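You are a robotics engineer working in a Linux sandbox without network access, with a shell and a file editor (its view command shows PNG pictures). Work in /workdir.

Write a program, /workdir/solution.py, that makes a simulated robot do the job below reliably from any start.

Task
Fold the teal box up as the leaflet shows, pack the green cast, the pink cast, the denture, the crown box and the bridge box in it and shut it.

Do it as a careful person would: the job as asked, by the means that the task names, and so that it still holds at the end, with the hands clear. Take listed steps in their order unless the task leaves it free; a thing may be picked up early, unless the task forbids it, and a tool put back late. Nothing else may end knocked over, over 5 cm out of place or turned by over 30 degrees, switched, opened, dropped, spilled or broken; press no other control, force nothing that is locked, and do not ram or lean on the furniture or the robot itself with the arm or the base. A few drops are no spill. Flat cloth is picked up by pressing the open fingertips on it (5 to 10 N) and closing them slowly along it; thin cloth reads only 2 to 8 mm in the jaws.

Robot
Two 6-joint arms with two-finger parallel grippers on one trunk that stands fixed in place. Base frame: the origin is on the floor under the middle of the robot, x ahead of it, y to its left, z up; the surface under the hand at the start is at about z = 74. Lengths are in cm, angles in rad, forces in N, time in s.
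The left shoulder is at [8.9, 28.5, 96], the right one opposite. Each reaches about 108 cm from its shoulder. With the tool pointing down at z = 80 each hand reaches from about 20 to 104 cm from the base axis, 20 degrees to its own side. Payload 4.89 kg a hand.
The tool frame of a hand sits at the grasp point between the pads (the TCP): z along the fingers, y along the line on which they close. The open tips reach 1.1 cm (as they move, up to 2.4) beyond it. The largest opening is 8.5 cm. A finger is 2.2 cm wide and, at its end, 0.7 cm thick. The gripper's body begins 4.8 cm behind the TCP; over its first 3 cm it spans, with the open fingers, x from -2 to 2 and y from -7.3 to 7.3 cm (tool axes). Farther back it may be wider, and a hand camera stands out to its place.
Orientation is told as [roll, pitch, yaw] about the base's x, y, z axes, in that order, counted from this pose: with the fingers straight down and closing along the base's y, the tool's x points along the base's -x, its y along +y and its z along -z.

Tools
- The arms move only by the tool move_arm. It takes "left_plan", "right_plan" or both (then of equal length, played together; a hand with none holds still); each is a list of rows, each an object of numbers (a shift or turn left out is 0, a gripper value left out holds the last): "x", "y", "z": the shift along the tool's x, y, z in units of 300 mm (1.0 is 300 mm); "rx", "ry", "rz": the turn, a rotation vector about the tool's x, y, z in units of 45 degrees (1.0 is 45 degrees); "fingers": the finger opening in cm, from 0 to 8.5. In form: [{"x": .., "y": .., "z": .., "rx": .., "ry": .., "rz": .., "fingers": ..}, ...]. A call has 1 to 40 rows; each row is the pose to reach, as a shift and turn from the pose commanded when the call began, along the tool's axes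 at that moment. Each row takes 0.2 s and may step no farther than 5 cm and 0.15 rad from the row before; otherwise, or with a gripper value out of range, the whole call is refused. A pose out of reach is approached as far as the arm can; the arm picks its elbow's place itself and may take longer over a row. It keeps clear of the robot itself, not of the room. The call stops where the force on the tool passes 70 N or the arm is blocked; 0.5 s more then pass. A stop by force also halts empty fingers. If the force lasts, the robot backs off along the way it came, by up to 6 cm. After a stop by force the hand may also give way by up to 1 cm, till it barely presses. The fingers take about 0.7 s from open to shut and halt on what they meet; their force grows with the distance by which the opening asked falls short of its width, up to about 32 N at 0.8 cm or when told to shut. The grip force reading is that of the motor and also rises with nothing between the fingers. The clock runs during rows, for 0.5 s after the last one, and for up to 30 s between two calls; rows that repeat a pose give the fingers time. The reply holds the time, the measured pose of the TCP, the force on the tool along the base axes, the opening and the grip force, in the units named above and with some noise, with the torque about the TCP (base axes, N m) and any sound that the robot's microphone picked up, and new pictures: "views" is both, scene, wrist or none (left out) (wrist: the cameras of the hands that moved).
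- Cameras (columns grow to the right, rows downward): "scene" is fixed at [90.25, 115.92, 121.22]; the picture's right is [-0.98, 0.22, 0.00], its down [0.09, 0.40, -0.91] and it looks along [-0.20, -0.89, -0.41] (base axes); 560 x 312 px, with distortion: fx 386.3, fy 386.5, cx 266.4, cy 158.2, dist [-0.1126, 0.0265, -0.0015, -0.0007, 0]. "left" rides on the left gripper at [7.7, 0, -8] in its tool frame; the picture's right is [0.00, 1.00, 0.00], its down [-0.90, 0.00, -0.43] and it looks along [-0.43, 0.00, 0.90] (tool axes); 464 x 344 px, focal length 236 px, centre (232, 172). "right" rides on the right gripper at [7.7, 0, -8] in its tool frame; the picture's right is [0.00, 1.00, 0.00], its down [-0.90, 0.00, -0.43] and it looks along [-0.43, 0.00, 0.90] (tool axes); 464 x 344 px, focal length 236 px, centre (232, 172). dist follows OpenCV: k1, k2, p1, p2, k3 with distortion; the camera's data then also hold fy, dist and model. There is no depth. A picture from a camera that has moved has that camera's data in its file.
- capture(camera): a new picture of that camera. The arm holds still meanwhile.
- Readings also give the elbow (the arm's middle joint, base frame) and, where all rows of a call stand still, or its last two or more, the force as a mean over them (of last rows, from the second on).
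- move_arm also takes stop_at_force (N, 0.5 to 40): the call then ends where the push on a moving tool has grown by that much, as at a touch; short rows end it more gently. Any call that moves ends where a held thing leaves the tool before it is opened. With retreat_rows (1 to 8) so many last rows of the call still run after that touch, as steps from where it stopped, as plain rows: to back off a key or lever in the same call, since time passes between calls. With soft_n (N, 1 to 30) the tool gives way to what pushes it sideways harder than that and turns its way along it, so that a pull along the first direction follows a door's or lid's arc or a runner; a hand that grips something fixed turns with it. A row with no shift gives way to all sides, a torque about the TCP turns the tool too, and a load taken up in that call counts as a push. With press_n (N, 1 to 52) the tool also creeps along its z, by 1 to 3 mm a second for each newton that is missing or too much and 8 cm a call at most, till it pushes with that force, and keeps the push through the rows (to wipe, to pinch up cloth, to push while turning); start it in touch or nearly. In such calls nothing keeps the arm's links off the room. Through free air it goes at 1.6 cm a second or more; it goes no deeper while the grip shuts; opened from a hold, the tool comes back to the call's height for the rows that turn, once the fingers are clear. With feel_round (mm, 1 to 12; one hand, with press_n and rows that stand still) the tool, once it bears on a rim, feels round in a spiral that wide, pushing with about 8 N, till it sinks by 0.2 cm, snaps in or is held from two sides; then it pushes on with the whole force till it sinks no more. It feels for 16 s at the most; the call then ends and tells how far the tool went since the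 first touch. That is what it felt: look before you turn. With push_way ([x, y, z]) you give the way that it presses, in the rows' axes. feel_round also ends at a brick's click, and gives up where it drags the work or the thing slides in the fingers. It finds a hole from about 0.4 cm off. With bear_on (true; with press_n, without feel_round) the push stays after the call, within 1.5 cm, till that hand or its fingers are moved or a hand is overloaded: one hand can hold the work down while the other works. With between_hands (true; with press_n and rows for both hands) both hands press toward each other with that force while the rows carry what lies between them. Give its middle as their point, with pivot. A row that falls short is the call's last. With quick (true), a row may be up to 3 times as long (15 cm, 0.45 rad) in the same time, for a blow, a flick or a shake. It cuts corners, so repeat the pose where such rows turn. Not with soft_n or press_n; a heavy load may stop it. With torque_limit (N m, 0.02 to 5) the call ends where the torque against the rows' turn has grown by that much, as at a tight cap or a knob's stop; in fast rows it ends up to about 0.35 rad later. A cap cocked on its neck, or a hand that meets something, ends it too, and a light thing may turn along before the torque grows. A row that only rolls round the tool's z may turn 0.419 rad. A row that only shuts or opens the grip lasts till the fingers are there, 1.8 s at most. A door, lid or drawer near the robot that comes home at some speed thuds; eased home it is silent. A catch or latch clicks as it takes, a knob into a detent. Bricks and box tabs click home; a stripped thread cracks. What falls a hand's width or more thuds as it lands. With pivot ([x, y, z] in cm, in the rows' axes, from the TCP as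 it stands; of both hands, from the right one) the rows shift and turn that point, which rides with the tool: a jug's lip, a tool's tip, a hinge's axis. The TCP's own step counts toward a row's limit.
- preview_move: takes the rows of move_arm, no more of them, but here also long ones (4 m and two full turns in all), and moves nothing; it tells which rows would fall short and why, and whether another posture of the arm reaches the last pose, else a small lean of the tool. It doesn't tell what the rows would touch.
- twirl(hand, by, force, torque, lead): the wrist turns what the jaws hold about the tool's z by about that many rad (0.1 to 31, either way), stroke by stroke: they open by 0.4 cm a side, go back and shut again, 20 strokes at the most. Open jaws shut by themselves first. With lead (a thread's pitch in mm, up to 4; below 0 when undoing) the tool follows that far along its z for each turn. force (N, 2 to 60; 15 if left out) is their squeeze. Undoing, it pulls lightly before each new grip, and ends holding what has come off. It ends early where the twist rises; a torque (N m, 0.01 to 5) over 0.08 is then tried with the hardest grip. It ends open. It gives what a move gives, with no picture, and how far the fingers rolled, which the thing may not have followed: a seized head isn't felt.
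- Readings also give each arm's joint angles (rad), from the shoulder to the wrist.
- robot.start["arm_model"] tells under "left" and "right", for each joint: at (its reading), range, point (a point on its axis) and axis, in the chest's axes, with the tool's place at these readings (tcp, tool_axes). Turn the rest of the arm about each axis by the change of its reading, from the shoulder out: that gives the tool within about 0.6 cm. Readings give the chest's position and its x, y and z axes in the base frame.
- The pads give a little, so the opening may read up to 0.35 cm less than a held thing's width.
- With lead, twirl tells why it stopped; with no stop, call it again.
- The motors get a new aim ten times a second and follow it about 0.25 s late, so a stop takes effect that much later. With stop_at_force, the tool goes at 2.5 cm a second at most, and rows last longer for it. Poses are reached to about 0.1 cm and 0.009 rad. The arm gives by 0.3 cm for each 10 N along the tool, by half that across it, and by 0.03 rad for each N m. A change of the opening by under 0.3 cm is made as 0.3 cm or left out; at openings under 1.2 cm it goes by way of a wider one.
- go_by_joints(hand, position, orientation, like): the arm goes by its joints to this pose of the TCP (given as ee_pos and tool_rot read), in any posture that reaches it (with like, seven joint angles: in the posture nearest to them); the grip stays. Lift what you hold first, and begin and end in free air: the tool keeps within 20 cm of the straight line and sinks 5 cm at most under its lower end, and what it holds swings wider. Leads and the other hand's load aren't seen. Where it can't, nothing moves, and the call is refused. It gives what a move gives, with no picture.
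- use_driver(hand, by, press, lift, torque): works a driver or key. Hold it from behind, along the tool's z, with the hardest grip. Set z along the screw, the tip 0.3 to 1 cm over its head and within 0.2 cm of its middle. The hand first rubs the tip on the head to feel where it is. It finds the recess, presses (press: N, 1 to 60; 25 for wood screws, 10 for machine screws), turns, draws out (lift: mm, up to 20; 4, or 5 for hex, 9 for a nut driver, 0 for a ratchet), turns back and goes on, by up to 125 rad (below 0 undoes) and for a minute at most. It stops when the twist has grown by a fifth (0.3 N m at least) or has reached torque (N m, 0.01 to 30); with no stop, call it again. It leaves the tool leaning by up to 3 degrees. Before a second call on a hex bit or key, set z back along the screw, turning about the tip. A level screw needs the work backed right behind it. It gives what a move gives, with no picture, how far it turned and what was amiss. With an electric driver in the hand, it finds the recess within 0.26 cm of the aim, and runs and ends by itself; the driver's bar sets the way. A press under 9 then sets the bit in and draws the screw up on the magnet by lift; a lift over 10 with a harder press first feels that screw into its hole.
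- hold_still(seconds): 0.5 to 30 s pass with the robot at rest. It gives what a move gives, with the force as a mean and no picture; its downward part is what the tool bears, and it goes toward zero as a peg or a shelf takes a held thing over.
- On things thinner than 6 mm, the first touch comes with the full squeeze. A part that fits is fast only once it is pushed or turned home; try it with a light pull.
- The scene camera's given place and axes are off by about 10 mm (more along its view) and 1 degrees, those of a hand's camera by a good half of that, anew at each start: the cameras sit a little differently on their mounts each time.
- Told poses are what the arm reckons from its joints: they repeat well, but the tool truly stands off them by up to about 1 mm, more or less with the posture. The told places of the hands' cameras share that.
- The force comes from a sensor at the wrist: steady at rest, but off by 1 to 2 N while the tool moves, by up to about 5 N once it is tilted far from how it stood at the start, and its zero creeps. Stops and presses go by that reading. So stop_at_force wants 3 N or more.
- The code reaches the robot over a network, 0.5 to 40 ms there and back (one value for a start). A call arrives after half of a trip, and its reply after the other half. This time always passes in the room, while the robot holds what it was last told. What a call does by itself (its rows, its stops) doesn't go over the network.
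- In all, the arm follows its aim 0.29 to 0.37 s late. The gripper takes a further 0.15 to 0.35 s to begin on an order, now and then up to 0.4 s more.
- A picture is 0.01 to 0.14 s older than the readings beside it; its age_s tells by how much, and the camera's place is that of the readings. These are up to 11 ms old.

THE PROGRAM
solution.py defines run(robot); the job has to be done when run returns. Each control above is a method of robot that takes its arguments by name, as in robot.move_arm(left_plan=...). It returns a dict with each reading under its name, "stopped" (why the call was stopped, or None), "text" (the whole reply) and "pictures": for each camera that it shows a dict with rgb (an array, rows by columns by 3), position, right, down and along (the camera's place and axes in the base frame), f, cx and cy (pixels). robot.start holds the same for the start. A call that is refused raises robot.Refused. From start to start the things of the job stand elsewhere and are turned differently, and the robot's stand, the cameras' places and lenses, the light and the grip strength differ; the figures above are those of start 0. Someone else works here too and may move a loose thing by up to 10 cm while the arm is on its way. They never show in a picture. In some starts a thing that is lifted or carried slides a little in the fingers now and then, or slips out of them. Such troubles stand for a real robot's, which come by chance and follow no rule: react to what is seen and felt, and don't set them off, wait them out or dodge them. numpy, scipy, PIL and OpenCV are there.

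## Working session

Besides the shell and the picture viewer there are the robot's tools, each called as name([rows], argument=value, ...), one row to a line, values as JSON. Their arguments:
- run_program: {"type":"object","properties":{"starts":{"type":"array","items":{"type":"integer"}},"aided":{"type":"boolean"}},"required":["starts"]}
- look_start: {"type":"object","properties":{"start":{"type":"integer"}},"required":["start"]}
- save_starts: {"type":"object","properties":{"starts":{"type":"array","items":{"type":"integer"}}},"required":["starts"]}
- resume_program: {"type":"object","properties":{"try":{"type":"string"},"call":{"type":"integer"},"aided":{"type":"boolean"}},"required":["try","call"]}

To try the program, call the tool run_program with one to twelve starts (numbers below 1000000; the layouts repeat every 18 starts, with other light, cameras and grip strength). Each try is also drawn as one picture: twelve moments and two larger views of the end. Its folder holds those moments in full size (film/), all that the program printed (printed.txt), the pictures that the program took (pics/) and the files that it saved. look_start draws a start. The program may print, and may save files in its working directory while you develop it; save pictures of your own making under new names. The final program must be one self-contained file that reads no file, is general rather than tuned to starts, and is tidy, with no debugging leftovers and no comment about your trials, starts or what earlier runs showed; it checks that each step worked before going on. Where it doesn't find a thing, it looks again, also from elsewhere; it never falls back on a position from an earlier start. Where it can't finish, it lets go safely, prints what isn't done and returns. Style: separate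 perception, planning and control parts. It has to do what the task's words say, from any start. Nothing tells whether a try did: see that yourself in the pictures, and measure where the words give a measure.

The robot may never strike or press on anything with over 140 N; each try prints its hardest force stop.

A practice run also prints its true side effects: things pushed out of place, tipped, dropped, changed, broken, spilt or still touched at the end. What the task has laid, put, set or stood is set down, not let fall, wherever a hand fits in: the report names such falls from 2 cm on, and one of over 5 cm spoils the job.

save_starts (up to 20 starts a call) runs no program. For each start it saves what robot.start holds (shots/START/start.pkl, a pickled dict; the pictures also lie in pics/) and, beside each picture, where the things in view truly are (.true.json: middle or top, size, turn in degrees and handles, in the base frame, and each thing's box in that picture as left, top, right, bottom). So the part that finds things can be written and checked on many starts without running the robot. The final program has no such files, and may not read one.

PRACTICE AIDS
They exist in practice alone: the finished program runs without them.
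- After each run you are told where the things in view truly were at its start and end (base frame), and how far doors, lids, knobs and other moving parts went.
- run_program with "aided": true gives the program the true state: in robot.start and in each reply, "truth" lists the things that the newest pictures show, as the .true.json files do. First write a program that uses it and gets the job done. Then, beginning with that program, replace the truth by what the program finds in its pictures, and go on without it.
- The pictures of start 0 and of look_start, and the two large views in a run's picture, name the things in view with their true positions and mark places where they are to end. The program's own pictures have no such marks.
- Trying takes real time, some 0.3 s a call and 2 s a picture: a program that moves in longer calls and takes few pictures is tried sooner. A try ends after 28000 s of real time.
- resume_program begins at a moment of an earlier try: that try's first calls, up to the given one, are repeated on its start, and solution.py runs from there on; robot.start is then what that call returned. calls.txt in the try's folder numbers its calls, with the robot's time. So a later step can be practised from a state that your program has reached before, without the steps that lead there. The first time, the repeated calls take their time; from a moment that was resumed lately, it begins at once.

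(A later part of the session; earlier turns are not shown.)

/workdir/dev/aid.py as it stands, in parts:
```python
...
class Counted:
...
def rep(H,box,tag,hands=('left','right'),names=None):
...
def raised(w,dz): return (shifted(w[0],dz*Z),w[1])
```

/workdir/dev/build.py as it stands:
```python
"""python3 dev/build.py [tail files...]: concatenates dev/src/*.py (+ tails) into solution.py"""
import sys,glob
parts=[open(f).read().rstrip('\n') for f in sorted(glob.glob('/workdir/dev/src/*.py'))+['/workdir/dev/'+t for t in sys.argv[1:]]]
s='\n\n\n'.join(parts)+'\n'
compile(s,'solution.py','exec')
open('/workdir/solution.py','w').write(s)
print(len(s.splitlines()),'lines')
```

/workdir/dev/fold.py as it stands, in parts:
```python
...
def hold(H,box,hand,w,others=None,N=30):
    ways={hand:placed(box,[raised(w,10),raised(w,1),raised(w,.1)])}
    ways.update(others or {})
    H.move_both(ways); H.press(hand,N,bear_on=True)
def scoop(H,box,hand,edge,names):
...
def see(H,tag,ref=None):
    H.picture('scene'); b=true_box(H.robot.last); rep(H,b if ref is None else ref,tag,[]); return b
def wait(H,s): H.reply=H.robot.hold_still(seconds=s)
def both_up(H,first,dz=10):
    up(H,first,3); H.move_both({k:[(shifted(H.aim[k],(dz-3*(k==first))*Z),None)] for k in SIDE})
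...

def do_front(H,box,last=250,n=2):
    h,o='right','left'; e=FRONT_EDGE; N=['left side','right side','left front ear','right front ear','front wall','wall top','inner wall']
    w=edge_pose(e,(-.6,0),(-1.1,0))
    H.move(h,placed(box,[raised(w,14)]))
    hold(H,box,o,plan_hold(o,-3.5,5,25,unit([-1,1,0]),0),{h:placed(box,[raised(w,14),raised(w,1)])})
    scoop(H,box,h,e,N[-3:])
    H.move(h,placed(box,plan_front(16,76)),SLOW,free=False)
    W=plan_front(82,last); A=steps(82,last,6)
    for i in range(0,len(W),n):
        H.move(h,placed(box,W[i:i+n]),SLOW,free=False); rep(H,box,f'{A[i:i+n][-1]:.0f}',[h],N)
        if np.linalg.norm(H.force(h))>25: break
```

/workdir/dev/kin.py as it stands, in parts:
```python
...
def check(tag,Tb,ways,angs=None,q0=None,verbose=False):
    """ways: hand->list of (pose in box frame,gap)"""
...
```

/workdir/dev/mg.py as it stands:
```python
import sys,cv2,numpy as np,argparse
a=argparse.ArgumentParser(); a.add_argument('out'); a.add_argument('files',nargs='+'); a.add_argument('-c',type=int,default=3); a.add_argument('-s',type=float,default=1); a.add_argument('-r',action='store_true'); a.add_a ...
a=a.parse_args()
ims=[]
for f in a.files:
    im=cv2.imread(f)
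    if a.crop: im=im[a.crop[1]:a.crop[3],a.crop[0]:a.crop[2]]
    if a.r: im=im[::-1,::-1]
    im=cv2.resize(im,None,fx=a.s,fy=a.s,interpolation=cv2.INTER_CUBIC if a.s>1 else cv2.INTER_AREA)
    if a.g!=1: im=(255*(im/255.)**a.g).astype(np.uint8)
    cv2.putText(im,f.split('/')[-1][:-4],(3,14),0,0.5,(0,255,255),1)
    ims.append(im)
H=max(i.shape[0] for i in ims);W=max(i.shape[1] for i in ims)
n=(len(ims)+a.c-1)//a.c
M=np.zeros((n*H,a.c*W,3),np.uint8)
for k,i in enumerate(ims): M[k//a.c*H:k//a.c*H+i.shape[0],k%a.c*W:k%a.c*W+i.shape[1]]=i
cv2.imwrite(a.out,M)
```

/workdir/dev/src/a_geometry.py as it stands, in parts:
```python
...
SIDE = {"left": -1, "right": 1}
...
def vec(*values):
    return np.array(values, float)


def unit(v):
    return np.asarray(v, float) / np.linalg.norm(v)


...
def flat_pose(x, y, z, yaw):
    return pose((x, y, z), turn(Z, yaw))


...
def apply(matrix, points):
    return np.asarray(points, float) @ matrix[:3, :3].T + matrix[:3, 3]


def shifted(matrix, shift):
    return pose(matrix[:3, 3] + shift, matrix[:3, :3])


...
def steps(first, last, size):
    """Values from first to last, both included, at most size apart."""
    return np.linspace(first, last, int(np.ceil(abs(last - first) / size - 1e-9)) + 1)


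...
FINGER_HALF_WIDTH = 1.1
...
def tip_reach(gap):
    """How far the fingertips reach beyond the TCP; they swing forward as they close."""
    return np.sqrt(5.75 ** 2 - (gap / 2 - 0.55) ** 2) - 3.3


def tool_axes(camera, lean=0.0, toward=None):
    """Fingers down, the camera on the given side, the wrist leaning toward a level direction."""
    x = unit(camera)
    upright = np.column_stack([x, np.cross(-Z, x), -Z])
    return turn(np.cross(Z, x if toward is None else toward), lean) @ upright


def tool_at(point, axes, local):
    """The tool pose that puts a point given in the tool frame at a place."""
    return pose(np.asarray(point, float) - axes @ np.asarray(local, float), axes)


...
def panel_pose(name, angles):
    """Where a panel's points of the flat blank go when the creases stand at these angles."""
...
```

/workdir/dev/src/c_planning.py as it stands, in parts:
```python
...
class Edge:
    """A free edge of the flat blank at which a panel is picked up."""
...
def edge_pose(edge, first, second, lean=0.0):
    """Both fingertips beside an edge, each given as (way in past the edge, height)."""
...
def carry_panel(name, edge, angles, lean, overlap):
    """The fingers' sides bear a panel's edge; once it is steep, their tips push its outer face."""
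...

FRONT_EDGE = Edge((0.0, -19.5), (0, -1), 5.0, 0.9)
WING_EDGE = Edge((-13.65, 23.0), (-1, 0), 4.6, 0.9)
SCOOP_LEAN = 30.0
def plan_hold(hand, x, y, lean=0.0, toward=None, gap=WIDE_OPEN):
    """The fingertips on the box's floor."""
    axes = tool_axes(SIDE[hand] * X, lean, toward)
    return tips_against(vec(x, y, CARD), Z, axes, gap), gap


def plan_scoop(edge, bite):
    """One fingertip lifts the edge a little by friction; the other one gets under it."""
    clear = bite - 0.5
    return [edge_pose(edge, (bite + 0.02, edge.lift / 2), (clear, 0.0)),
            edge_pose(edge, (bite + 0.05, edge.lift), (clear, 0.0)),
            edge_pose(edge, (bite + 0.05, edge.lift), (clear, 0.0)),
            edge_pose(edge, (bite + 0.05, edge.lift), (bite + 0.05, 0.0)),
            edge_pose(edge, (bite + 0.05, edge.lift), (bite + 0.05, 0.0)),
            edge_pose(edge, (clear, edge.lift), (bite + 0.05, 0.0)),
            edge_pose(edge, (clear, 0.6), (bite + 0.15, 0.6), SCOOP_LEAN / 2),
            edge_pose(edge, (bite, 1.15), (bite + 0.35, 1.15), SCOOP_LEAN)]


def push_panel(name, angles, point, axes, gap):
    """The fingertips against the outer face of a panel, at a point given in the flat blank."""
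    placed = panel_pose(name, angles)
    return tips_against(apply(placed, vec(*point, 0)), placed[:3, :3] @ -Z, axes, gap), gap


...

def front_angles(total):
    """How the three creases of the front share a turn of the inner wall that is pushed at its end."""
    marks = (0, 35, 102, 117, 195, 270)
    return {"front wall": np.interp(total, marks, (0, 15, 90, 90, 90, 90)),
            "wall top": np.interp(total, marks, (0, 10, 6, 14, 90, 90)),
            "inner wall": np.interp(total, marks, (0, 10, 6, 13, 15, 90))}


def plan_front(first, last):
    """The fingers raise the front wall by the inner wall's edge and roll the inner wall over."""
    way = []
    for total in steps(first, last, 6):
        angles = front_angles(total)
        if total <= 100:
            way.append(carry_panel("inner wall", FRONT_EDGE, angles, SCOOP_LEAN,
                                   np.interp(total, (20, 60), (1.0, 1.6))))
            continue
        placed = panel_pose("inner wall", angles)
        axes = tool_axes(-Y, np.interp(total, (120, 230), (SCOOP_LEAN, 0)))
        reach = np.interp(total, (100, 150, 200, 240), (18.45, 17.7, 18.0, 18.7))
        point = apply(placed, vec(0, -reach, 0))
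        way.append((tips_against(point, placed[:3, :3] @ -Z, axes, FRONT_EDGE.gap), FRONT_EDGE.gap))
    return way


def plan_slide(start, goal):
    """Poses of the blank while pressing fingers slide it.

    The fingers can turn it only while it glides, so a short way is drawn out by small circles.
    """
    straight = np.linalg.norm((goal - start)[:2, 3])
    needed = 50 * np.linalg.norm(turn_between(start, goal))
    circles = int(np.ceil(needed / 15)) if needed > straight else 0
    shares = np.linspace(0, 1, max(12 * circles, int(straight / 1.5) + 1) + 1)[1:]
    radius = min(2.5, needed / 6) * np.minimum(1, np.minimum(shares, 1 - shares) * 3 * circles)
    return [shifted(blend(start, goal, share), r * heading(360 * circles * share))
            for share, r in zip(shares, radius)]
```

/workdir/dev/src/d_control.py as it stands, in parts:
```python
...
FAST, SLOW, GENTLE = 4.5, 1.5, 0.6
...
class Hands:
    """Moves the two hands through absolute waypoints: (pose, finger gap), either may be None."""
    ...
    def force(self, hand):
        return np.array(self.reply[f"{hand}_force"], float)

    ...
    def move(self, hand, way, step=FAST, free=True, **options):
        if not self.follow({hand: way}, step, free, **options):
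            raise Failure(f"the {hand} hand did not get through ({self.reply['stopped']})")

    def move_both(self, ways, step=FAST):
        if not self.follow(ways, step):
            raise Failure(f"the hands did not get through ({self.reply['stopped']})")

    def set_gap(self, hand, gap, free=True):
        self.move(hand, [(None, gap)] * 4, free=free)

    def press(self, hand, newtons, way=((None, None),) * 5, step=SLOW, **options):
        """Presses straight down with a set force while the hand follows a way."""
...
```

```bash
cd /workdir && python3 - <<'EOF'
s=open('dev/src/c_planning.py').read()
old=s[s.index('def front_angles'):s.index('def plan_slide')]
new='''def front_angles(total):
    """How the three creases of the front share a turn of the inner wall that is pushed at its end.

    While the inner wall presses the ears down, the front wall is drawn out a little, so that
    the sides can come upright behind it.
    """
    marks = (0, 35, 102, 117, 150, 172, 190, 220, 270)
    wall = np.interp(total, marks, (0, 15, 90, 90, 90, 84, 84, 89, 90))
    top = np.interp(total, marks, (0, 10, 6, 14, 44, 62, 75, 88, 90))
    return {"front wall": wall, "wall top": top, "inner wall": total - wall - top}


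def plan_front(first, last):
    """The fingers raise the front wall by the edge of the inner wall."""
    return [carry_panel("inner wall", FRONT_EDGE, front_angles(total), SCOOP_LEAN,
                        np.interp(total, (20, 60), (1.0, 1.6))) for total in steps(first, last, 6)]


def plan_roll(first, last):
    """One finger rolls the inner wall over while the other one backs the front wall."""
    way = []
    for total in steps(first, last, 5):
        placed = panel_pose("inner wall", front_angles(total))
        reach = np.interp(total, (100, 150, 185, 230, 270), (18.5, 17.8, 17.3, 17.9, 18.3))
        point, normal = apply(placed, vec(0, -reach, 0)), placed[:3, :3] @ -Z
        axes = tool_axes(X, np.interp(total, (120, 180), (SCOOP_LEAN, 0)), -Y)
        inward = -axes[:, 1]
        corners = [-0.35 * inward, 0.35 * inward, 0.95 * inward - 0.65 * axes[:, 2]]
        tip = point + normal * max(-corner @ normal for corner in corners) - 0.35 * inward
        gap = np.interp(total, (200, 225), (5.0, 0.0)) if total < 200 else \\
            tip[1] + np.interp(total, (200, 230), (9.6, 8.4))
        gap = 5.0 if total < 200 else gap
        way.append((tool_at(tip, axes, (0, -gap / 2, tip_reach(gap))), gap))
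    return way


'''
s=s.replace(old,new)
open('dev/src/c_planning.py','w').write(s)
s=open('dev/fold.py').read()
s=s[:s.index('def do_front')]+'''
NF=['left side','right side','left front ear','right front ear','front wall','wall top','inner wall']
def do_front(H,box):
    h,o='right','left'; e=FRONT_EDGE; N=NF
    w=edge_pose(e,(-.6,0),(-1.1,0))
    H.move(h,placed(box,[raised(w,14)]))
    hold(H,box,o,plan_hold(o,-3.5,5,25,unit([-1,1,0]),0),{h:placed(box,[raised(w,14),raised(w,1)])})
    scoop(H,box,h,e,N[-3:])
    H.move(h,placed(box,plan_front(16,100)),SLOW,free=False); wait(H,3); rep(H,box,'raised',[h],N)
    H.move(h,placed(box,plan_front(94,40)),SLOW,free=False); rep(H,box,'back',[h],N)
def do_roll(H,box,n=2):
    h='right'; N=NF
    W=plan_roll(40,270); A=steps(40,270,5)
    H.move(h,[(shifted(H.aim[h],box[:3,:3]@vec(0,-3,0)),None)]+placed(box,[(shifted(W[0][0],vec(0,-3,0)),5),W[0]]))
    H.move(h,placed(box,W[1:15]),SLOW,free=False); rep(H,box,'roll',[h],N)
    for i in range(15,len(W),n):
        H.move(h,placed(box,W[i:i+n]),SLOW,free=False); rep(H,box,f'{A[i:i+n][-1]:.0f}',[h],N)
        if np.linalg.norm(H.force(h))>25: return
    H.set_gap(h,0,False); rep(H,box,'pinch',[h],N)
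    H.set_gap(h,4,False); rep(H,box,'open',[h],N)
'''
open('dev/fold.py','w').write(s)
EOF
cat > dev/chk1.py <<'EOF'
from kin import *
exec(open('src/c_planning.py').read())
Tb=flat_pose(55,6,74,-68)
A={'left side':88,'right side':88,'left front ear':90,'right front ear':90}
check('roll',Tb,{'right':plan_roll(40,270),'left':[plan_hold('left',-3.5,5,25,unit([-1,1,0]),0)]},[{**A,**front_angles(a)} for a in steps(40,270,5)])
for t,(T,g) in zip(steps(40,270,5),plan_roll(40,270)): print(round(t),np.round(apply(T,(0,-g/2,tip_reach(g)))[1:],2),np.round(apply(T,(0,g/2,tip_reach(g)))[1:],2),round(g,2))
EOF
cd dev && python3 chk1.py
```

```text
roll {'arm': 5.24, 'table': 3.4, 'err': 0.01} | r elbow>1.78 j5 1.57..1.75 j6 -1.35..-1.24 | l elbow>1.85 j5 1.15..1.15 j6 -1.09..-1.09
     {'right finger inner wall': (-0.19, 0), 'left finger floor': (0.15, 0), 'right finger front wall': (-0.03, 38), 'right finger wall top': (0.12, 38), 'right body front wall': (0.32, 46), 'right body wall top': (0.3, 46), 'right body inner wall': (0.23, 46)}
40 [-18.2    3.95] [-22.53   1.45] 5.0
45 [-17.77   4.86] [-22.1    2.36] 5.0
50 [-17.25   5.73] [-21.58   3.23] 5.0
55 [-16.64   6.55] [-20.97   4.05] 5.0
60 [-15.95   7.31] [-20.28   4.81] 5.0
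65 [-15.18   8.  ] [-19.51   5.5 ] 5.0
70 [-14.34   8.62] [-18.67   6.12] 5.0
75 [-13.44   9.15] [-17.77   6.65] 5.0
80 [-12.49   9.59] [-16.82   7.09] 5.0
85 [-11.49   9.93] [-15.82   7.43] 5.0
90 [-10.47  10.17] [-14.8    7.67] 5.0
95 [-9.42 10.31] [-13.75   7.81] 5.0
100 [-8.36 10.34] [-12.69   7.84] 5.0
105 [-7.7  10.21] [-12.03   7.71] 5.0
110 [-7.32 10.06] [-11.65   7.56] 5.0
115 [-6.96  9.88] [-11.29   7.38] 5.0
120 [-6.61  9.66] [-10.94   7.16] 5.0
125 [-6.3   9.44] [-10.74   7.13] 5.0
130 [-6.01  9.19] [-10.55   7.07] 5.0
135 [-5.76  8.92] [-10.38   7.  ] 5.0
140 [-5.53  8.63] [-10.23   6.92] 5.0
145 [-5.33  8.32] [-10.1    6.82] 5.0
150 [-5.17  8.01] [-10.     6.72] 5.0
155 [-5.18  7.7 ] [-10.07   6.62] 5.0
160 [-5.23  7.38] [-10.15   6.52] 5.0
165 [-5.3   7.07] [-10.26   6.41] 5.0
170 [-5.41  6.75] [-10.39   6.31] 5.0
175 [-5.46  6.43] [-10.46   6.21] 5.0
180 [-5.49  6.13] [-10.49   6.13] 5.0
185 [-5.53  5.86] [-10.53   5.86] 5.0
190 [-5.47  5.59] [-10.47   5.59] 5.0
195 [-5.34  5.31] [-10.34   5.31] 5.0
200 [-5.24  5.03] [-9.6   5.03] 4.36
205 [-5.16  4.74] [-9.4   4.74] 4.24
210 [-5.11  4.44] [-9.2   4.44] 4.09
215 [-5.09  4.13] [-9.    4.13] 3.91
220 [-5.09  3.82] [-8.8   3.82] 3.71
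225 [-5.19  3.55] [-8.6   3.55] 3.41
230 [-5.33  3.28] [-8.4   3.28] 3.07
235 [-5.5   3.02] [-8.4   3.02] 2.9
240 [-5.69  2.79] [-8.4   2.79] 2.71
245 [-5.91  2.56] [-8.4   2.56] 2.49
250 [-6.16  2.35] [-8.4   2.35] 2.24
255 [-6.42  2.17] [-8.4   2.17] 1.98
260 [-6.71  2.  ] [-8.4  2. ] 1.69
265 [-7.02  1.86] [-8.4   1.86] 1.38
270 [-7.35  1.75] [-8.4   1.75] 1.05
```

```bash
cd /workdir && cat > dev/t6.py <<'EOF'
def run(robot):
    robot=Counted(robot,90); H=Hands(robot)
    box=see(H,'start')
    do_front(H,box); box=see(H,'raised',box); do_roll(H,box)
    both_up(H,'right'); see(H,'end',box)
EOF
python3 dev/build.py aid.py fold.py t6.py
```

```text
594 lines
```

resume_program(try="runs/015_start0", call=90, aided=true)

```text
start 0: the program ran to its end; ended at 245 s after 38 calls; force stops 0; side effects: none; picture: runs/019_start0/film.png
truly, at the start (base frame, cm): teal box middle [70.1, 18.4, 74.1], turned -26.0 degrees; green cast middle [87.8, 61.0, 75.3], turned 139.0 degrees; teal box inside top [70.2, 18.5, 74.3], turned -26.0 degrees; pink cast middle [102.7, 57.6, 75.3], turned 34.0 degrees; denture middle [52.0, -7.0, 75.0], turned -132.0 degrees; crown box middle [71.9, -9.0, 75.1], turned -21.0 degrees; bridge box middle [44.0, 12.1, 75.1], turned -93.0 degrees; teal box left back ear middle [63.7, 33.5, 74.1], turned to 0.0 degrees (shut 90.0, open 0.0); teal box left side middle [59.0, 23.9, 74.1], turned to 0.0 degrees (shut 90.0, open 0.0); teal box inner wall middle [62.5, 3.1, 74.1], turned to -0.0 degrees (shut 90.0, open 0.0); teal box left lid wing middle [69.5, 42.8, 74.1], turned to 0.0 degrees (shut 90.0, open 0.0); teal box wall top middle [63.9, 5.8, 74.1], turned to -0.0 degrees (shut 90.0, open 0.0); teal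 box front wall middle [65.2, 8.6, 74.1], turned to -0.0 degrees (shut 90.0, open 0.0); teal box left front ear middle [54.2, 14.2, 74.1], turned to -0.0 degrees (shut 90.0, open 0.0); teal box back wall middle [74.9, 28.2, 74.1], turned to -0.0 degrees (shut 90.0, open 0.0); teal box right front ear middle [76.4, 3.2, 74.1], turned to -0.0 degrees (shut 90.0, open 0.0)
truly, at the end (base frame, cm): teal box middle [55.9, 6.2, 74.2], turned -66.0 degrees; green cast middle [87.8, 61.0, 75.3], turned 139.0 degrees; teal box inside top [56.1, 6.2, 74.3], turned -66.0 degrees; pink cast middle [102.7, 57.6, 75.3], turned 34.0 degrees; denture middle [56.0, -31.1, 75.0], turned -132.0 degrees; crown box middle [66.0, -36.0, 75.1], turned -21.0 degrees; teal box inner wall middle [46.8, 2.1, 81.8], turned to 14.8 degrees (shut 90.0, open 0.0); teal box wall top middle [45.7, 1.6, 79.0], turned to 46.5 degrees (shut 90.0, open 0.0); teal box left side middle [51.7, 15.5, 76.9], turned to 77.9 degrees (shut 90.0, open 0.0); teal box front wall middle [47.0, 2.2, 76.4], turned to 55.4 degrees (shut 90.0, open 0.0); teal box left back ear middle [61.6, 19.9, 76.8], turned to 0.0 degrees (shut 90.0, open 0.0); teal box left front ear middle [45.3, 9.5, 77.4], turned to 79.4 degrees (shut 90.0, open 0.0); teal box right front ear middle [51.3, -4.0, 77.5], turned to 79.4 degrees (shut 90.0, open 0.0); teal box back wall middle [65.9, 10.6, 74.2], turned to 0.0 degrees (shut 90.0, open 0.0); teal box right side middle [60.1, -3.2, 76.9], turned to 77.8 degrees (shut 90.0, open 0.0); teal box right back ear middle [69.9, 1.2, 76.8], turned to 0.0 degrees (shut 90.0, open 0.0)
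truly, parts that move: teal box left back ear turns from 90 (shut) to 0 (open) degrees: 0 at the start, 0 to 0.1 on the way, 0 at the end; teal box left side turns from 90 (shut) to 0 (open) degrees: 0 at the start, 0 to 89.5 on the way, 77.9 at the end; teal box inner wall turns from 90 (shut) to 0 (open) degrees: -0 at the start, -0 to 29.6 on the way, 14.8 at the end; teal box left lid wing turns from 90 (shut) to 0 (open) degrees: 0 at the start, 0 to 0 on the way, 0 at the end; teal box wall top turns from 90 (shut) to 0 (open) degrees: -0 at the start, -0 to 83.8 on the way, 46.5 at the end; teal box front wall turns from 90 (shut) to 0 (open) degrees: -0 at the start, -0 to 97 on the way, 55.4 at the end; teal box left front ear turns from 90 (shut) to 0 (open) degrees: -0 at the start, -0 to 124.7 on the way, 79.4 at the end; teal box back wall turns from 90 (shut) to 0 (open) degrees: -0 at the start, -0 to -0 on the way, 0 at the end
7.87  7.98] F[ 1.1 -1.8  5.6] g5.07 | LS=71 RS=71 LFE=111 RFE=111 FW=96 WT=20 IW=13
[109] 150 t=215 box 0.01,0.02,0.0 z74.1 tl0 |r [-0.05 -7.55  7.66] F[ 1.2 -1.3  5.9] g5.07 | LS=71 RS=71 LFE=111 RFE=111 FW=96 WT=29 IW=13
[110] 160 t=216 box 0.01,0.03,0.0 z74.1 tl0 |r [-0.05 -7.6   7.3 ] F[ 0.5 -0.6  6.9] g5.07 | LS=70 RS=70 LFE=113 RFE=113 FW=97 WT=36 IW=13
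[111] 170 t=218 box 0.01,0.02,-0.2 z74.1 tl0 |r [-0.03 -7.85  6.99] F[0.3 0.4 8.3] g5.12 | LS=71 RS=71 LFE=117 RFE=117 FW=97 WT=42 IW=13
[112] 180 t=219 box 0.00,0.03,-0.0 z74.1 tl0 |r [-0.05 -7.76  6.8 ] F[ 1.4  2.1 13.1] g5.15 | LS=73 RS=73 LFE=122 RFE=121 FW=97 WT=49 IW=13
[113] 190 t=220 box 0.01,0.02,0.1 z74.1 tl0 |r [-0.05 -7.62  6.55] F[ 0.3  3.2 19.3] g5.25 | LS=74 RS=74 LFE=125 RFE=125 FW=97 WT=53 IW=13
[114] 200 t=221 box 0.00,0.01,-0.1 z74.1 tl0 |r [-0.04 -7.28  5.56] F[-0.9  1.1  9.2] g4.76 | LS=78 RS=78 LFE=104 RFE=104 FW=78 WT=73 IW=13
   STOPPED 115 stopped in row 2 (right hand): the held thing left the tool; the commanded pose is now the measured one
[116] 210 t=225 box 0.01,0.02,-0.1 z74.1 tl0 |r [-0.03 -7.03  4.61] F[ 0.9 -0.6  6.6] g4.52 | LS=78 RS=78 LFE=104 RFE=104 FW=85 WT=68 IW=8
[117] 220 t=227 box 0.01,0.02,0.0 z74.1 tl0 |r [-0.03 -6.76  4.25] F[-1.4  1.  12.7] g4.32 | LS=80 RS=79 LFE=110 RFE=110 FW=90 WT=66 IW=9
[118] 230 t=228 box 0.02,0.03,-0.1 z74.1 tl0 |r [-0.02 -6.67  4.11] F[ 1.9 -1.9 20.1] g4.24 | LS=80 RS=80 LFE=113 RFE=113 FW=91 WT=66 IW=10
[119] 240 t=229 box 0.02,0.02,-0.0 z74.1 tl0 |r [-0.03 -6.73  3.86] F[ 0.5  1.1 23.1] g4.37 | LS=81 RS=81 LFE=112 RFE=112 FW=90 WT=67 IW=14
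[120] 250 t=230 box 0.02,0.02,-0.1 z74.1 tl0 |r [-0.04 -6.81  3.54] F[-0.   4.2 22.8] g4.47 | LS=82 RS=82 LFE=111 RFE=111 FW=88 WT=66 IW=20
[121] 260 t=231 box 0.01,0.04,-0.0 z74.1 tl0 |r [-0.05 -7.21  2.89] F[-0.2  1.2 16.7] g4.73 | LS=86 RS=86 LFE=105 RFE=105 FW=83 WT=69 IW=30
[122] 270 t=232 box 0.01,0.02,-0.0 z74.1 tl0 |r [-0.02 -7.65  2.53] F[ 0.2  0.5 15.2] g4.73 | LS=88 RS=88 LFE=99 RFE=99 FW=79 WT=76 IW=30
[123] pinch t=238 box 0.01,0.02,-0.1 z74.1 tl0 |r [-0.04 -7.68  2.49] F[ 0.1 -0.2 13.6] g4.81 | LS=89 RS=89 LFE=98 RFE=99 FW=79 WT=78 IW=30
   STOPPED 124 stopped in row 3 (right hand): the held thing left the tool; the commanded pose is now the measured one
[125] open t=243 box 0.01,0.02,-0.0 z74.1 tl0 |r [-0.02 -7.81  2.1 ] F[-1.4  0.2  6.6] g4.73 | LS=90 RS=89 LFE=90 RFE=90 FW=83 WT=84 IW=27
[128] end t=245 box 0.02,0.66,0.0 z74.2 tl0 | LS=78 RS=78 LFE=79 RFE=79 FW=55 WT=46 IW=15
```

```bash
cd /workdir && ls runs/019_start0/film runs/019_start0/pics && head -22 runs/019_start0/printed.txt | cut -c1-170 && python3 dev/mg.py v/a.png runs/019_start0/film/* -c 4 -s 2 --crop 190 40 400 200
```

```text
runs/019_start0/film:
00_179s.png
01_179s.png
02_179s.png
03_189s.png
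04_200s.png
05_204s.png
06_204s.png
07_215s.png
08_228s.png
09_241s.png
10_245s.png
11_245s.png

runs/019_start0/pics:
120_scene.json
120_scene.png
121_scene.json
121_scene.png
135_scene.json
135_scene.png
163_scene.json
163_scene.png
[91] start t=179 box 0.00,0.00,-0.0 z74.2 tl0 | LS=74 RS=74 LFE=78 RFE=78
[95] beside t=187 box 0.01,0.02,-0.0 z74.1 tl0 |r [ -0.12 -21.39   0.05] F[ 0.4 -0.3  0.2] g5.04 | FW=0 WT=-0 IW=-0
[96] bite 0.20 push 7.7 t=189 box 0.01,0.02,-0.0 z74.1 tl0 |r [ -0.12 -20.91   0.04] F[ 1.1 -8.   2.8] g5.04 | FW=0 WT=-0 IW=-0
[97] A up t=190 box 0.03,0.06,0.0 z74.1 tl0 |r [ -0.13 -20.85   0.49] F[ 0.9 -4.1 -0.3] g5.04 | FW=3 WT=2 IW=1
[98] B in t=191 box 0.03,0.08,0.0 z74.1 tl0 |r [  0.09 -20.91   0.46] F[ 0.5 -3.8 -0.3] g5.04 | FW=3 WT=2 IW=1
[99] lean t=193 box 0.05,0.12,0.1 z74.1 tl0 |r [  0.03 -20.21   0.65] F[ 0.9 -1.7  0.7] g5.04 | FW=6 WT=3 IW=3
[101] raised t=200 box 0.07,0.15,0.1 z74.1 tl0 |r [ 0.   -8.86  9.38] F[ 1.6 -1.5  1.6] g5.04 | LS=73 LFE=88 RFE=88 FW=86 WT=7 IW=6
[102] back t=204 box 0.08,0.16,0.1 z74.1 tl0 |r [ -0.05 -18.23   3.92] F[1.7 0.  1.7] g5.04 | LS=73 LFE=78 RFE=78 FW=46 WT=1 IW=1
[103] raised t=204 box 0.08,0.16,0.1 z74.1 tl0 | LS=73 RS=73 LFE=78 RFE=78 FW=46 WT=1 IW=1
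[105] roll t=211 box 0.00,0.01,-0.0 z74.1 tl0 |r [-0.02 -9.57  8.9 ] F[ 1.1 -2.1  2.9] g5.04 | LS=72 RS=72 LFE=93 RFE=93 FW=91 WT=8 IW=6
[106] 120 t=212 box 0.01,0.01,-0.0 z74.1 tl0 |r [-0.  -8.8  8.5] F[ 2.  -1.9  3.7] g5.04 | LS=72 RS=72 LFE=104 RFE=104 FW=94 WT=10 IW=8
[107] 130 t=213 box 0.01,-0.00,-0.0 z74.1 tl0 |r [-0.06 -8.35  8.24] F[ 1.8 -2.   4. ] g5.04 | LS=72 RS=72 LFE=109 RFE=108 FW=96 WT=13 IW=11
[108] 140 t=214 box 0.01,0.01,-0.2 z74.1 tl0 |r [-0.04 -7.87  7.98] F[ 1.1 -1.8  5.6] g5.07 | LS=71 RS=71 LFE=111 RFE=111 FW=96 WT=20 IW=13
[109] 150 t=215 box 0.01,0.02,0.0 z74.1 tl0 |r [-0.05 -7.55  7.66] F[ 1.2 -1.3  5.9] g5.07 | LS=71 RS=71 LFE=111 RFE=111 FW=96 WT=29 IW=13
[110] 160 t=216 box 0.01,0.03,0.0 z74.1 tl0 |r [-0.05 -7.6   7.3 ] F[ 0.5 -0.6  6.9] g5.07 | LS=70 RS=70 LFE=113 RFE=113 FW=97 WT=36 IW=13
[111] 170 t=218 box 0.01,0.02,-0.2 z74.1 tl0 |r [-0.03 -7.85  6.99] F[0.3 0.4 8.3] g5.12 | LS=71 RS=71 LFE=117 RFE=117 FW=97 WT=42 IW=13
[112] 180 t=219 box 0.00,0.03,-0.0 z74.1 tl0 |r [-0.05 -7.76  6.8 ] F[ 1.4  2.1 13.1] g5.15 | LS=73 RS=73 LFE=122 RFE=121 FW=97 WT=49 IW=13
[113] 190 t=220 box 0.01,0.02,0.1 z74.1 tl0 |r [-0.05 -7.62  6.55] F[ 0.3  3.2 19.3] g5.25 | LS=74 RS=74 LFE=125 RFE=125 FW=97 WT=53 IW=13
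[114] 200 t=221 box 0.00,0.01,-0.1 z74.1 tl0 |r [-0.04 -7.28  5.56] F[-0.9  1.1  9.2] g4.76 | LS=78 RS=78 LFE=104 RFE=104 FW=78 WT=73 IW=13
   STOPPED 115 stopped in row 2 (right hand): the held thing left the tool; the commanded pose is now the measured one
[116] 210 t=225 box 0.01,0.02,-0.1 z74.1 tl0 |r [-0.03 -7.03  4.61] F[ 0.9 -0.6  6.6] g4.52 | LS=78 RS=78 LFE=104 RFE=104 FW=85 WT=68 IW=8
[117] 220 t=227 box 0.01,0.02,0.0 z74.1 tl0 |r [-0.03 -6.76  4.25] F[-1.4  1.  12.7] g4.32 | LS=80 RS=79 LFE=110 RFE=110 FW=90 WT=66 IW=9
```

View /workdir/v/a.png

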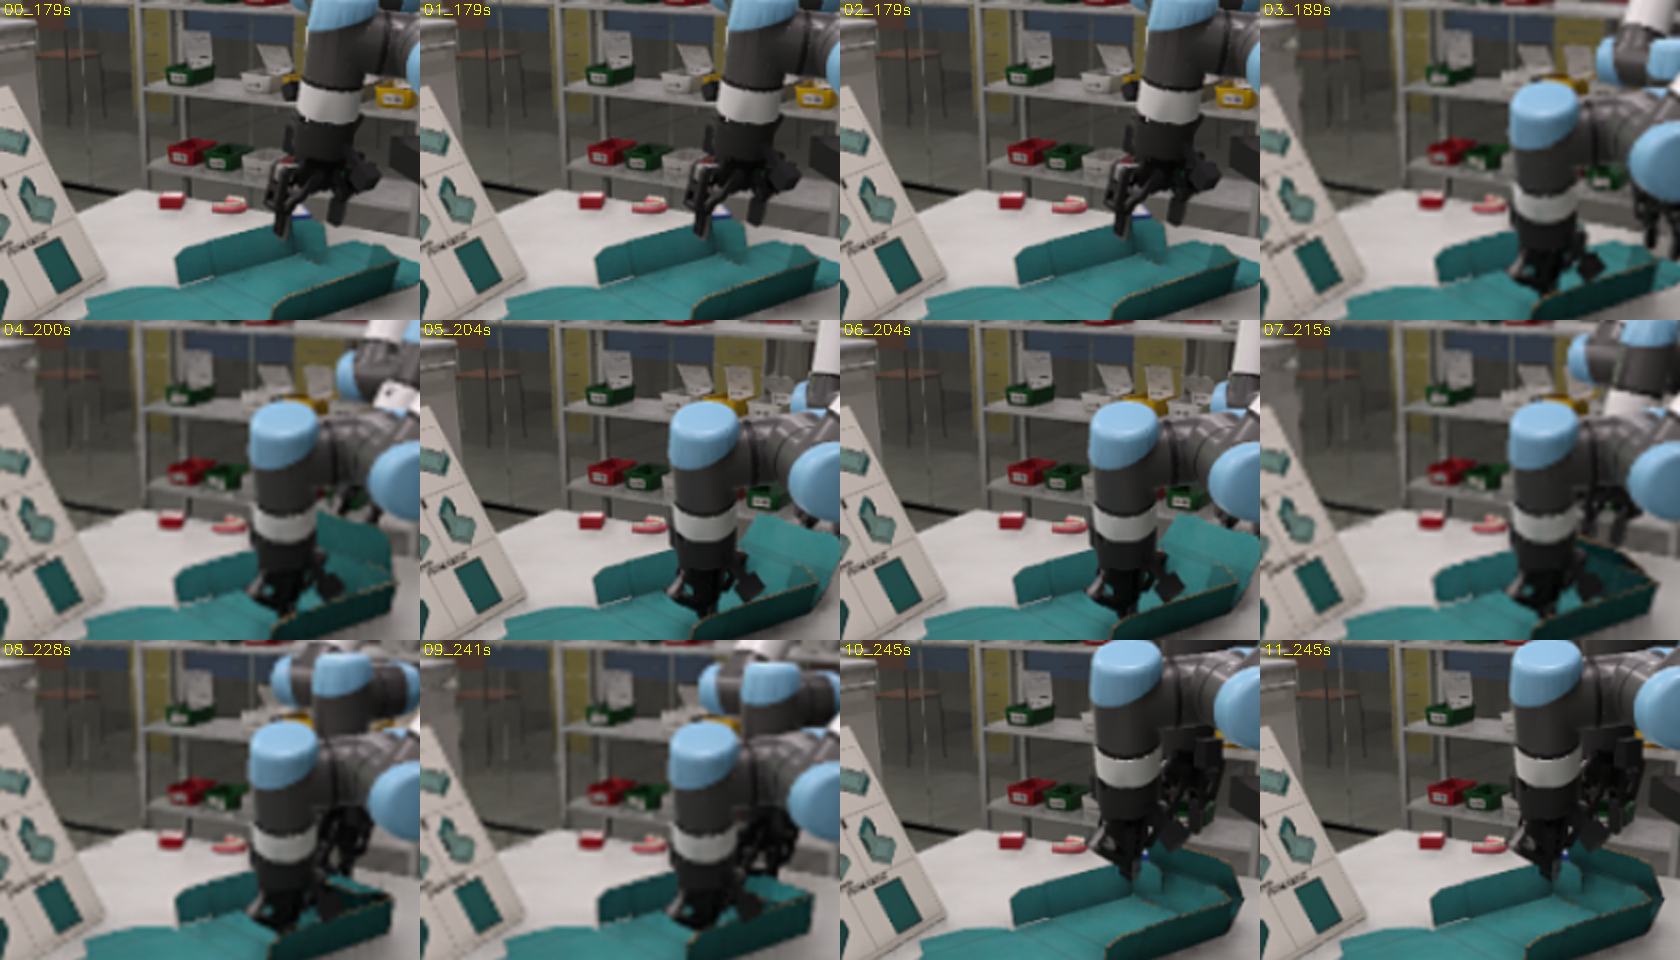

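```bash
cd /workdir && python3 - <<'EOF'
s=open('dev/src/c_planning.py').read()
old=s[s.index('def plan_front'):s.index('def plan_slide')]
new='''def plan_front(first, last):
    """The fingers raise the front wall by the inner wall's edge and roll the inner wall over."""
    way, gap = [], FRONT_EDGE.gap
    for total in steps(first, last, 6):
        angles = front_angles(total)
        axes = tool_axes(-Y, np.interp(total, (105, 140, 200, 260), (SCOOP_LEAN, 40, 0, -8)))
        if total < 100:
            overlap = np.interp(total, (20, 60, 100), (1.0, 1.6, 1.0))
            way.append(carry_panel("inner wall", FRONT_EDGE, angles, SCOOP_LEAN, overlap))
        elif total < 140:
            reach = np.interp(total, (100, 140), (18.9, 18.05))
            way.append(push_panel("inner wall", angles, (0, -reach), axes, gap))
        else:
            reach = np.interp(total, (190, 255), (16.95, 18.4))
            point = apply(panel_pose("inner wall", angles), vec(0, -reach, 0))
            way.append((tool_at(point, axes, (FINGER_HALF_WIDTH, 0, tip_reach(gap))), gap))
    return way


'''
s=s.replace(old,new)
s=s.replace("(0, 15, 90, 90, 90, 84, 84, 89, 90)","(0, 15, 90, 90, 90, 85, 85, 89, 90)")
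open('dev/src/c_planning.py','w').write(s)
s=open('dev/fold.py').read()
s=s[:s.index('def do_front')]+'''
def do_front(H,box,n=2,last=270):
    h,o='right','left'; e=FRONT_EDGE; N=NF
    w=edge_pose(e,(-.6,0),(-1.1,0))
    H.move(h,placed(box,[raised(w,14)]))
    hold(H,box,o,plan_hold(o,-3.5,5.5,25,unit([-1,1,0]),0),{h:placed(box,[raised(w,14),raised(w,1)])})
    scoop(H,box,h,e,N[-3:])
    H.move(h,placed(box,plan_front(16,126)),SLOW,free=False); rep(H,box,'raised',[h],N)
    W=plan_front(132,last); A=steps(132,last,6)
    for i in range(0,len(W),n):
        H.move(h,placed(box,W[i:i+n]),SLOW,free=False); rep(H,box,f'{A[i:i+n][-1]:.0f}',[h],N)
        if np.linalg.norm(H.force(h))>35: return
    for d in(.15,.3,.45):
        H.move(h,placed(box,[(shifted(W[-1][0],-d*Y),None)]*2),SLOW,free=False); rep(H,box,f'more {d}',[h],N)
    H.move(h,placed(box,[(shifted(W[-1][0],2*Y),None)]*2),SLOW,free=False); rep(H,box,f'off',[h],N)
'''
open('dev/fold.py','w').write(s)
EOF
cat > dev/chk1.py <<'EOF'
from kin import *
exec(open('src/c_planning.py').read())
Tb=flat_pose(55,6,74,-68)
A={'left side':88,'right side':88,'left front ear':90,'right front ear':90}
check('roll',Tb,{'right':plan_front(16,270),'left':[plan_hold('left',-3.5,5.5,25,unit([-1,1,0]),0)]},[{**A,**front_angles(a)} for a in steps(16,270,6)])
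for t,(T,g) in zip(steps(16,270,6),plan_front(16,270)): print(round(t),np.round(apply(T,(0,0,tip_reach(g)))[1:],2),end='; ')
EOF
cat > dev/t6.py <<'EOF'
def run(robot):
    robot=Counted(robot,92); H=Hands(robot)
    box=see(H,'start')
    do_front(H,box)
    both_up(H,'right'); see(H,'end',box)
EOF
python3 dev/build.py aid.py fold.py t6.py; cd dev && python3 chk1.py
```

```text
586 lines
roll {'arm': 3.7, 'table': 3.34, 'err': 0.01} | r elbow>1.63 j5 1.54..1.75 j6 0.20..0.32 | l elbow>1.84 j5 1.15..1.15 j6 -1.10..-1.10
     {'right finger inner wall': (-0.05, 21), 'left finger floor': (0.15, 0), 'right body wall top': (-0.05, 43), 'right body inner wall': (-0.1, 43), 'right body front wall': (0.47, 43)}
16 [-19.74   0.8 ]; 22 [-19.52   1.57]; 28 [-19.21   2.27]; 34 [-18.83   2.94]; 40 [-18.29   3.89]; 46 [-17.6    4.86]; 51 [-16.81   5.75]; 57 [-15.91   6.56]; 63 [-15.04   7.31]; 69 [-14.19   8.01]; 75 [-13.26   8.61]; 81 [-12.26   9.11]; 87 [-11.2    9.49]; 93 [-10.09   9.75]; 99 [-8.96  9.89]; 105 [-7.85 10.89]; 111 [-7.29 10.68]; 116 [-6.76 10.41]; 122 [-6.25 10.07]; 128 [-5.78  9.67]; 134 [-5.38  9.21]; 140 [-5.04  8.72]; 146 [-4.77  8.42]; 152 [-4.58  8.1 ]; 158 [-4.51  7.77]; 164 [-4.48  7.42]; 170 [-4.48  7.05]; 175 [-4.44  6.67]; 181 [-4.37  6.29]; 187 [-4.34  5.9 ]; 193 [-4.24  5.51]; 199 [-4.09  5.09]; 205 [-3.98  4.7 ]; 211 [-3.91  4.31]; 217 [-3.89  3.91]; 223 [-3.95  3.52]; 229 [-4.08  3.15]; 235 [-4.27  2.79]; 240 [-4.5   2.45]; 246 [-4.77  2.12]; 252 [-5.09  1.82]; 258 [-5.46  1.63]; 264 [-5.86  1.54]; 270 [-6.26  1.5 ]; 
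```

```bash
cd /workdir && python3 - <<'EOF'
s=open('dev/src/c_planning.py').read()
s=s.replace('''            reach = np.interp(total, (100, 140), (18.9, 18.05))
            way.append(push_panel("inner wall", angles, (0, -reach), axes, gap))''','''            way.append(push_panel("inner wall", angles, (0, -18.05), axes, gap))''').replace("(105, 140, 200, 260), (SCOOP_LEAN, 40, 0, -8)","(105, 140, 200, 265), (SCOOP_LEAN, 40, 0, -14)")
open('dev/src/c_planning.py','w').write(s)
EOF
sed -i 's/-3.5,5.5,25,unit/-4,5.5,32,unit/' dev/fold.py dev/chk1.py; python3 dev/build.py aid.py fold.py t6.py; cd dev && python3 chk1.py | head -2
```

```text
585 lines
roll {'arm': 4.8, 'table': 3.03, 'err': 0.01} | r elbow>1.55 j5 1.52..1.75 j6 0.19..0.32 | l elbow>1.84 j5 1.05..1.05 j6 -1.18..-1.18
     {'right finger inner wall': (-0.05, 21), 'left finger floor': (0.19, 43), 'right body wall top': (0.38, 43), 'right body inner wall': (0.27, 43)}
```

resume_program(try="runs/018_start0", call=92, aided=true)

```text
start 0: the program crashed; ended at 210 s after 17 calls; force stops 0; side effects: case box is still touched; case box inner is still touched; picture: runs/020_start0/film.png
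truly, at the start (base frame, cm): teal box middle [70.1, 18.4, 74.1], turned -26.0 degrees; green cast middle [87.8, 61.0, 75.3], turned 139.0 degrees; teal box inside top [70.2, 18.5, 74.3], turned -26.0 degrees; pink cast middle [102.7, 57.6, 75.3], turned 34.0 degrees; denture middle [52.0, -7.0, 75.0], turned -132.0 degrees; crown box middle [71.9, -9.0, 75.1], turned -21.0 degrees; bridge box middle [44.0, 12.1, 75.1], turned -93.0 degrees; teal box left back ear middle [63.7, 33.5, 74.1], turned to 0.0 degrees (shut 90.0, open 0.0); teal box left side middle [59.0, 23.9, 74.1], turned to 0.0 degrees (shut 90.0, open 0.0); teal box inner wall middle [62.5, 3.1, 74.1], turned to -0.0 degrees (shut 90.0, open 0.0); teal box left lid wing middle [69.5, 42.8, 74.1], turned to 0.0 degrees (shut 90.0, open 0.0); teal box wall top middle [63.9, 5.8, 74.1], turned to -0.0 degrees (shut 90.0, open 0.0); teal box front wall middle [65.2, 8.6, 74.1], turned to -0.0 degrees (shut 90.0, open 0.0); teal box left front ear middle [54.2, 14.2, 74.1], turned to -0.0 degrees (shut 90.0, open 0.0); teal box back wall middle [74.9, 28.2, 74.1], turned to -0.0 degrees (shut 90.0, open 0.0); teal box right front ear middle [76.4, 3.2, 74.1], turned to -0.0 degrees (shut 90.0, open 0.0)
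truly, at the end (base frame, cm): teal box middle [55.4, 5.9, 74.1], turned -66.0 degrees; green cast middle [87.8, 61.0, 75.3], turned 139.0 degrees; teal box inside top [55.5, 6.0, 74.3], turned -66.0 degrees; pink cast middle [102.7, 57.6, 75.3], turned 34.0 degrees; denture middle [56.0, -31.1, 75.0], turned -132.0 degrees; crown box middle [66.0, -36.0, 75.1], turned -21.0 degrees; teal box inner wall middle [51.0, 4.0, 79.7], turned to 46.0 degrees (shut 90.0, open 0.0); teal box wall top middle [48.3, 2.8, 79.9], turned to 49.6 degrees (shut 90.0, open 0.0); teal box front wall middle [48.0, 2.6, 76.9], turned to 91.7 degrees (shut 90.0, open 0.0); teal box left back ear middle [60.7, 20.0, 76.8], turned to -13.5 degrees (shut 90.0, open 0.0); teal box back wall middle [65.3, 10.4, 74.1], turned to 0.0 degrees (shut 90.0, open 0.0); teal box left side middle [51.3, 15.0, 76.9], turned to 83.6 degrees (shut 90.0, open 0.0); teal box right side middle [59.4, -3.1, 76.9], turned to 83.6 degrees (shut 90.0, open 0.0); teal box lid middle [74.8, 14.7, 74.2], turned to -0.0 degrees (shut 90.0, open 0.0); teal box right back ear middle [69.4, 0.6, 76.8], turned to -12.7 degrees (shut 90.0, open 0.0); teal box left lid wing middle [70.5, 25.1, 74.2], turned to 0.0 degrees (shut 90.0, open 0.0)
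truly, parts that move: teal box left back ear turns from 90 (shut) to 0 (open) degrees: 0 at the start, -29.7 to 0.1 on the way, -13.5 at the end; teal box left side turns from 90 (shut) to 0 (open) degrees: 0 at the start, 0 to 147.4 on the way, 83.6 at the end; teal box inner wall turns from 90 (shut) to 0 (open) degrees: -0 at the start, -0 to 46 on the way, 46 at the end; teal box left lid wing turns from 90 (shut) to 0 (open) degrees: 0 at the start, 0 to 0 on the way, 0 at the end; teal box wall top turns from 90 (shut) to 0 (open) degrees: -0 at the start, -0 to 55.2 on the way, 49.6 at the end; teal box front wall turns from 90 (shut) to 0 (open) degrees: -0 at the start, -0 to 93.1 on the way, 91.7 at the end; teal box left front ear turns from 90 (shut) to 0 (open) degrees: -0 at the start, -29.8 to 149 on the way, 103.6 at the end; teal box back wall turns from 90 (shut) to 0 (open) degrees: -0 at the start, -0 to -0 on the way, 0 at the end
[93] start t=181 box 0.00,0.00,-0.0 z74.2 tl0 | LS=81 RS=80 LFE=87 RFE=87 LBE=-14
[97] beside t=189 box 0.01,-0.01,-0.1 z74.1 tl0 |r [ -0.13 -21.34   0.08] F[ 0.1 -0.1  0.3] g5.04 | FW=0 WT=0 IW=0
[98] bite 0.20 push 7.1 t=190 box 0.03,0.07,-0.1 z74.1 tl0 |r [ -0.12 -20.9    0.05] F[ 0.6 -7.3  0.9] g5.04 | FW=-0 WT=-0 IW=0
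[99] A up t=192 box 0.03,0.11,0.1 z74.1 tl0 |r [ -0.14 -20.81   0.48] F[-0.6 -4.5 -0.1] g5.04 | FW=3 WT=2 IW=1
[100] B in t=193 box 0.04,0.13,0.1 z74.1 tl0 |r [  0.1  -20.81   0.46] F[ 0.1 -5.6 -0.2] g5.04 | FW=3 WT=2 IW=1
[101] lean t=195 box 0.04,0.19,0.2 z74.1 tl0 |r [  0.05 -20.14   0.65] F[ 1.4 -1.8  0.7] g5.04 | FW=6 WT=3 IW=3
[102] raised t=199 box 0.06,0.19,0.3 z74.1 tl0 |r [ 0.01 -6.23  9.76] F[ 1.2 -3.2  2.5] g5.04 | LS=80 RS=80 LFE=107 RFE=107 FW=93 WT=14 IW=12
[103] 138 t=200 box 0.07,0.19,0.3 z74.1 tl0 |r [ 0.02 -5.27  9.06] F[ 2.6 -2.1  4.6] g5.07 | LS=80 RS=80 LFE=108 RFE=108 FW=93 WT=24 IW=14
[104] 150 t=202 box 0.06,0.19,0.2 z74.1 tl0 |r [-0.02 -4.67  8.35] F[ 2.8 -1.3  4.9] g5.04 | LS=80 RS=80 LFE=108 RFE=108 FW=93 WT=36 IW=14
[105] 162 t=203 box 0.06,0.20,0.3 z74.1 tl0 |r [-0.03 -4.48  7.7 ] F[1.6 0.2 5.4] g5.07 | LS=80 RS=80 LFE=104 RFE=104 FW=92 WT=47 IW=13
[106] 174 t=204 box 0.08,0.20,0.2 z74.1 tl0 |r [-0.02 -4.43  7.04] F[1.7 1.  6.7] g5.07 | LS=81 RS=81 LFE=104 RFE=104 FW=92 WT=55 IW=15
[107] 186 t=206 box 0.06,0.21,0.3 z74.1 tl0 |r [-0.04 -4.3   6.49] F[ 1.2 -0.1 14.2] g4.21 | LS=82 RS=82 LFE=104 RFE=104 FW=92 WT=55 IW=26
[108] 198 t=207 box 0.06,0.21,0.3 z74.1 tl0 |r [-0.01 -4.29  6.06] F[ 0.1 -7.5 18.4] g5.25 | LS=83 RS=83 LFE=104 RFE=104 FW=92 WT=52 IW=37
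Traceback (most recent call last):
  File "solution.py", line 584, in run
    do_front(H,box)
    ~~~~~~~~^^^^^^^
  File "solution.py", line 574, in do_front
    H.move(h,placed(box,W[i:i+n]),SLOW,free=False); rep(H,box,f'{A[i:i+n][-1]:.0f}',[h],N)
    ~~~~~~^^^^^^^^^^^^^^^^^^^^^^^^^^^^^^^^^^^^^^^^
  File "solution.py", line 444, in move
    raise Failure(f"the {hand} hand did not get through ({self.reply['stopped']})")
<run_path>.Failure: the right hand did not get through (None)
```

```bash
cd /workdir && python3 - <<'EOF'
s=open('dev/src/c_planning.py').read()
s=s.replace('''def plan_scoop(''','''def plan_pinch_side(hand, y, lean, gap):
    """The fingers on either face of the upright side wall."""
    return tool_at(vec(SIDE[hand] * 9.65, y, 1.4), tool_axes(-Y, lean, Y), (0, 0, tip_reach(0.0))), gap


def plan_scoop(''')
s=s.replace("FRONT_EDGE = Edge((0.0, -19.5)","FRONT_EDGE = Edge((0.0, -19.5)")
s=s.replace("(0, 15, 90, 90, 90, 85, 85, 89, 90)","(0, 15, 90, 90, 90, 87, 86, 89, 90)")
open('dev/src/c_planning.py','w').write(s)
s=open('dev/fold.py').read()
s=s.replace("    hold(H,box,o,plan_hold(o,-4,5.5,32,unit([-1,1,0]),0),{h:placed(box,[raised(w,14),raised(w,1)])})\n","""    p=plan_pinch_side(o,4,25,5)
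    H.move_both({o:placed(box,[raised(p,12),raised(p,7),p]),h:placed(box,[raised(w,14),raised(w,1)])})
    H.set_gap(o,0,False); rep(H,box,'pinched',[o],N); H.press(o,20,bear_on=True); rep(H,box,'pressed',[o],N)
""").replace("rep(H,box,f'off',[h],N)","rep(H,box,f'off',[h],N); H.set_gap(o,4,False)")
open('dev/fold.py','w').write(s)
EOF
sed -i "s/plan_hold('left',-4,5.5,32,unit(\[-1,1,0\]),0)/plan_pinch_side('left',4,25,.3)/" dev/chk1.py; sed -i 's/Counted(robot,92)/Counted(robot,90)/' dev/t6.py;  python3 dev/build.py aid.py fold.py t6.py; cd dev && python3 chk1.py | head -2
```

```text
592 lines
roll {'arm': 2.81, 'table': 3.34, 'err': 0.01} | r elbow>1.55 j5 1.52..1.75 j6 0.19..0.32 | l elbow>1.73 j5 1.36..1.36 j6 0.47..0.47
     {'right finger inner wall': (-0.05, 21), 'left body left side': (-0.06, 43), 'left finger left side': (-0.22, 0), 'left body left back ear': (0.15, 0), 'right body wall top': (0.38, 43), 'right body inner wall': (0.27, 43)}
```

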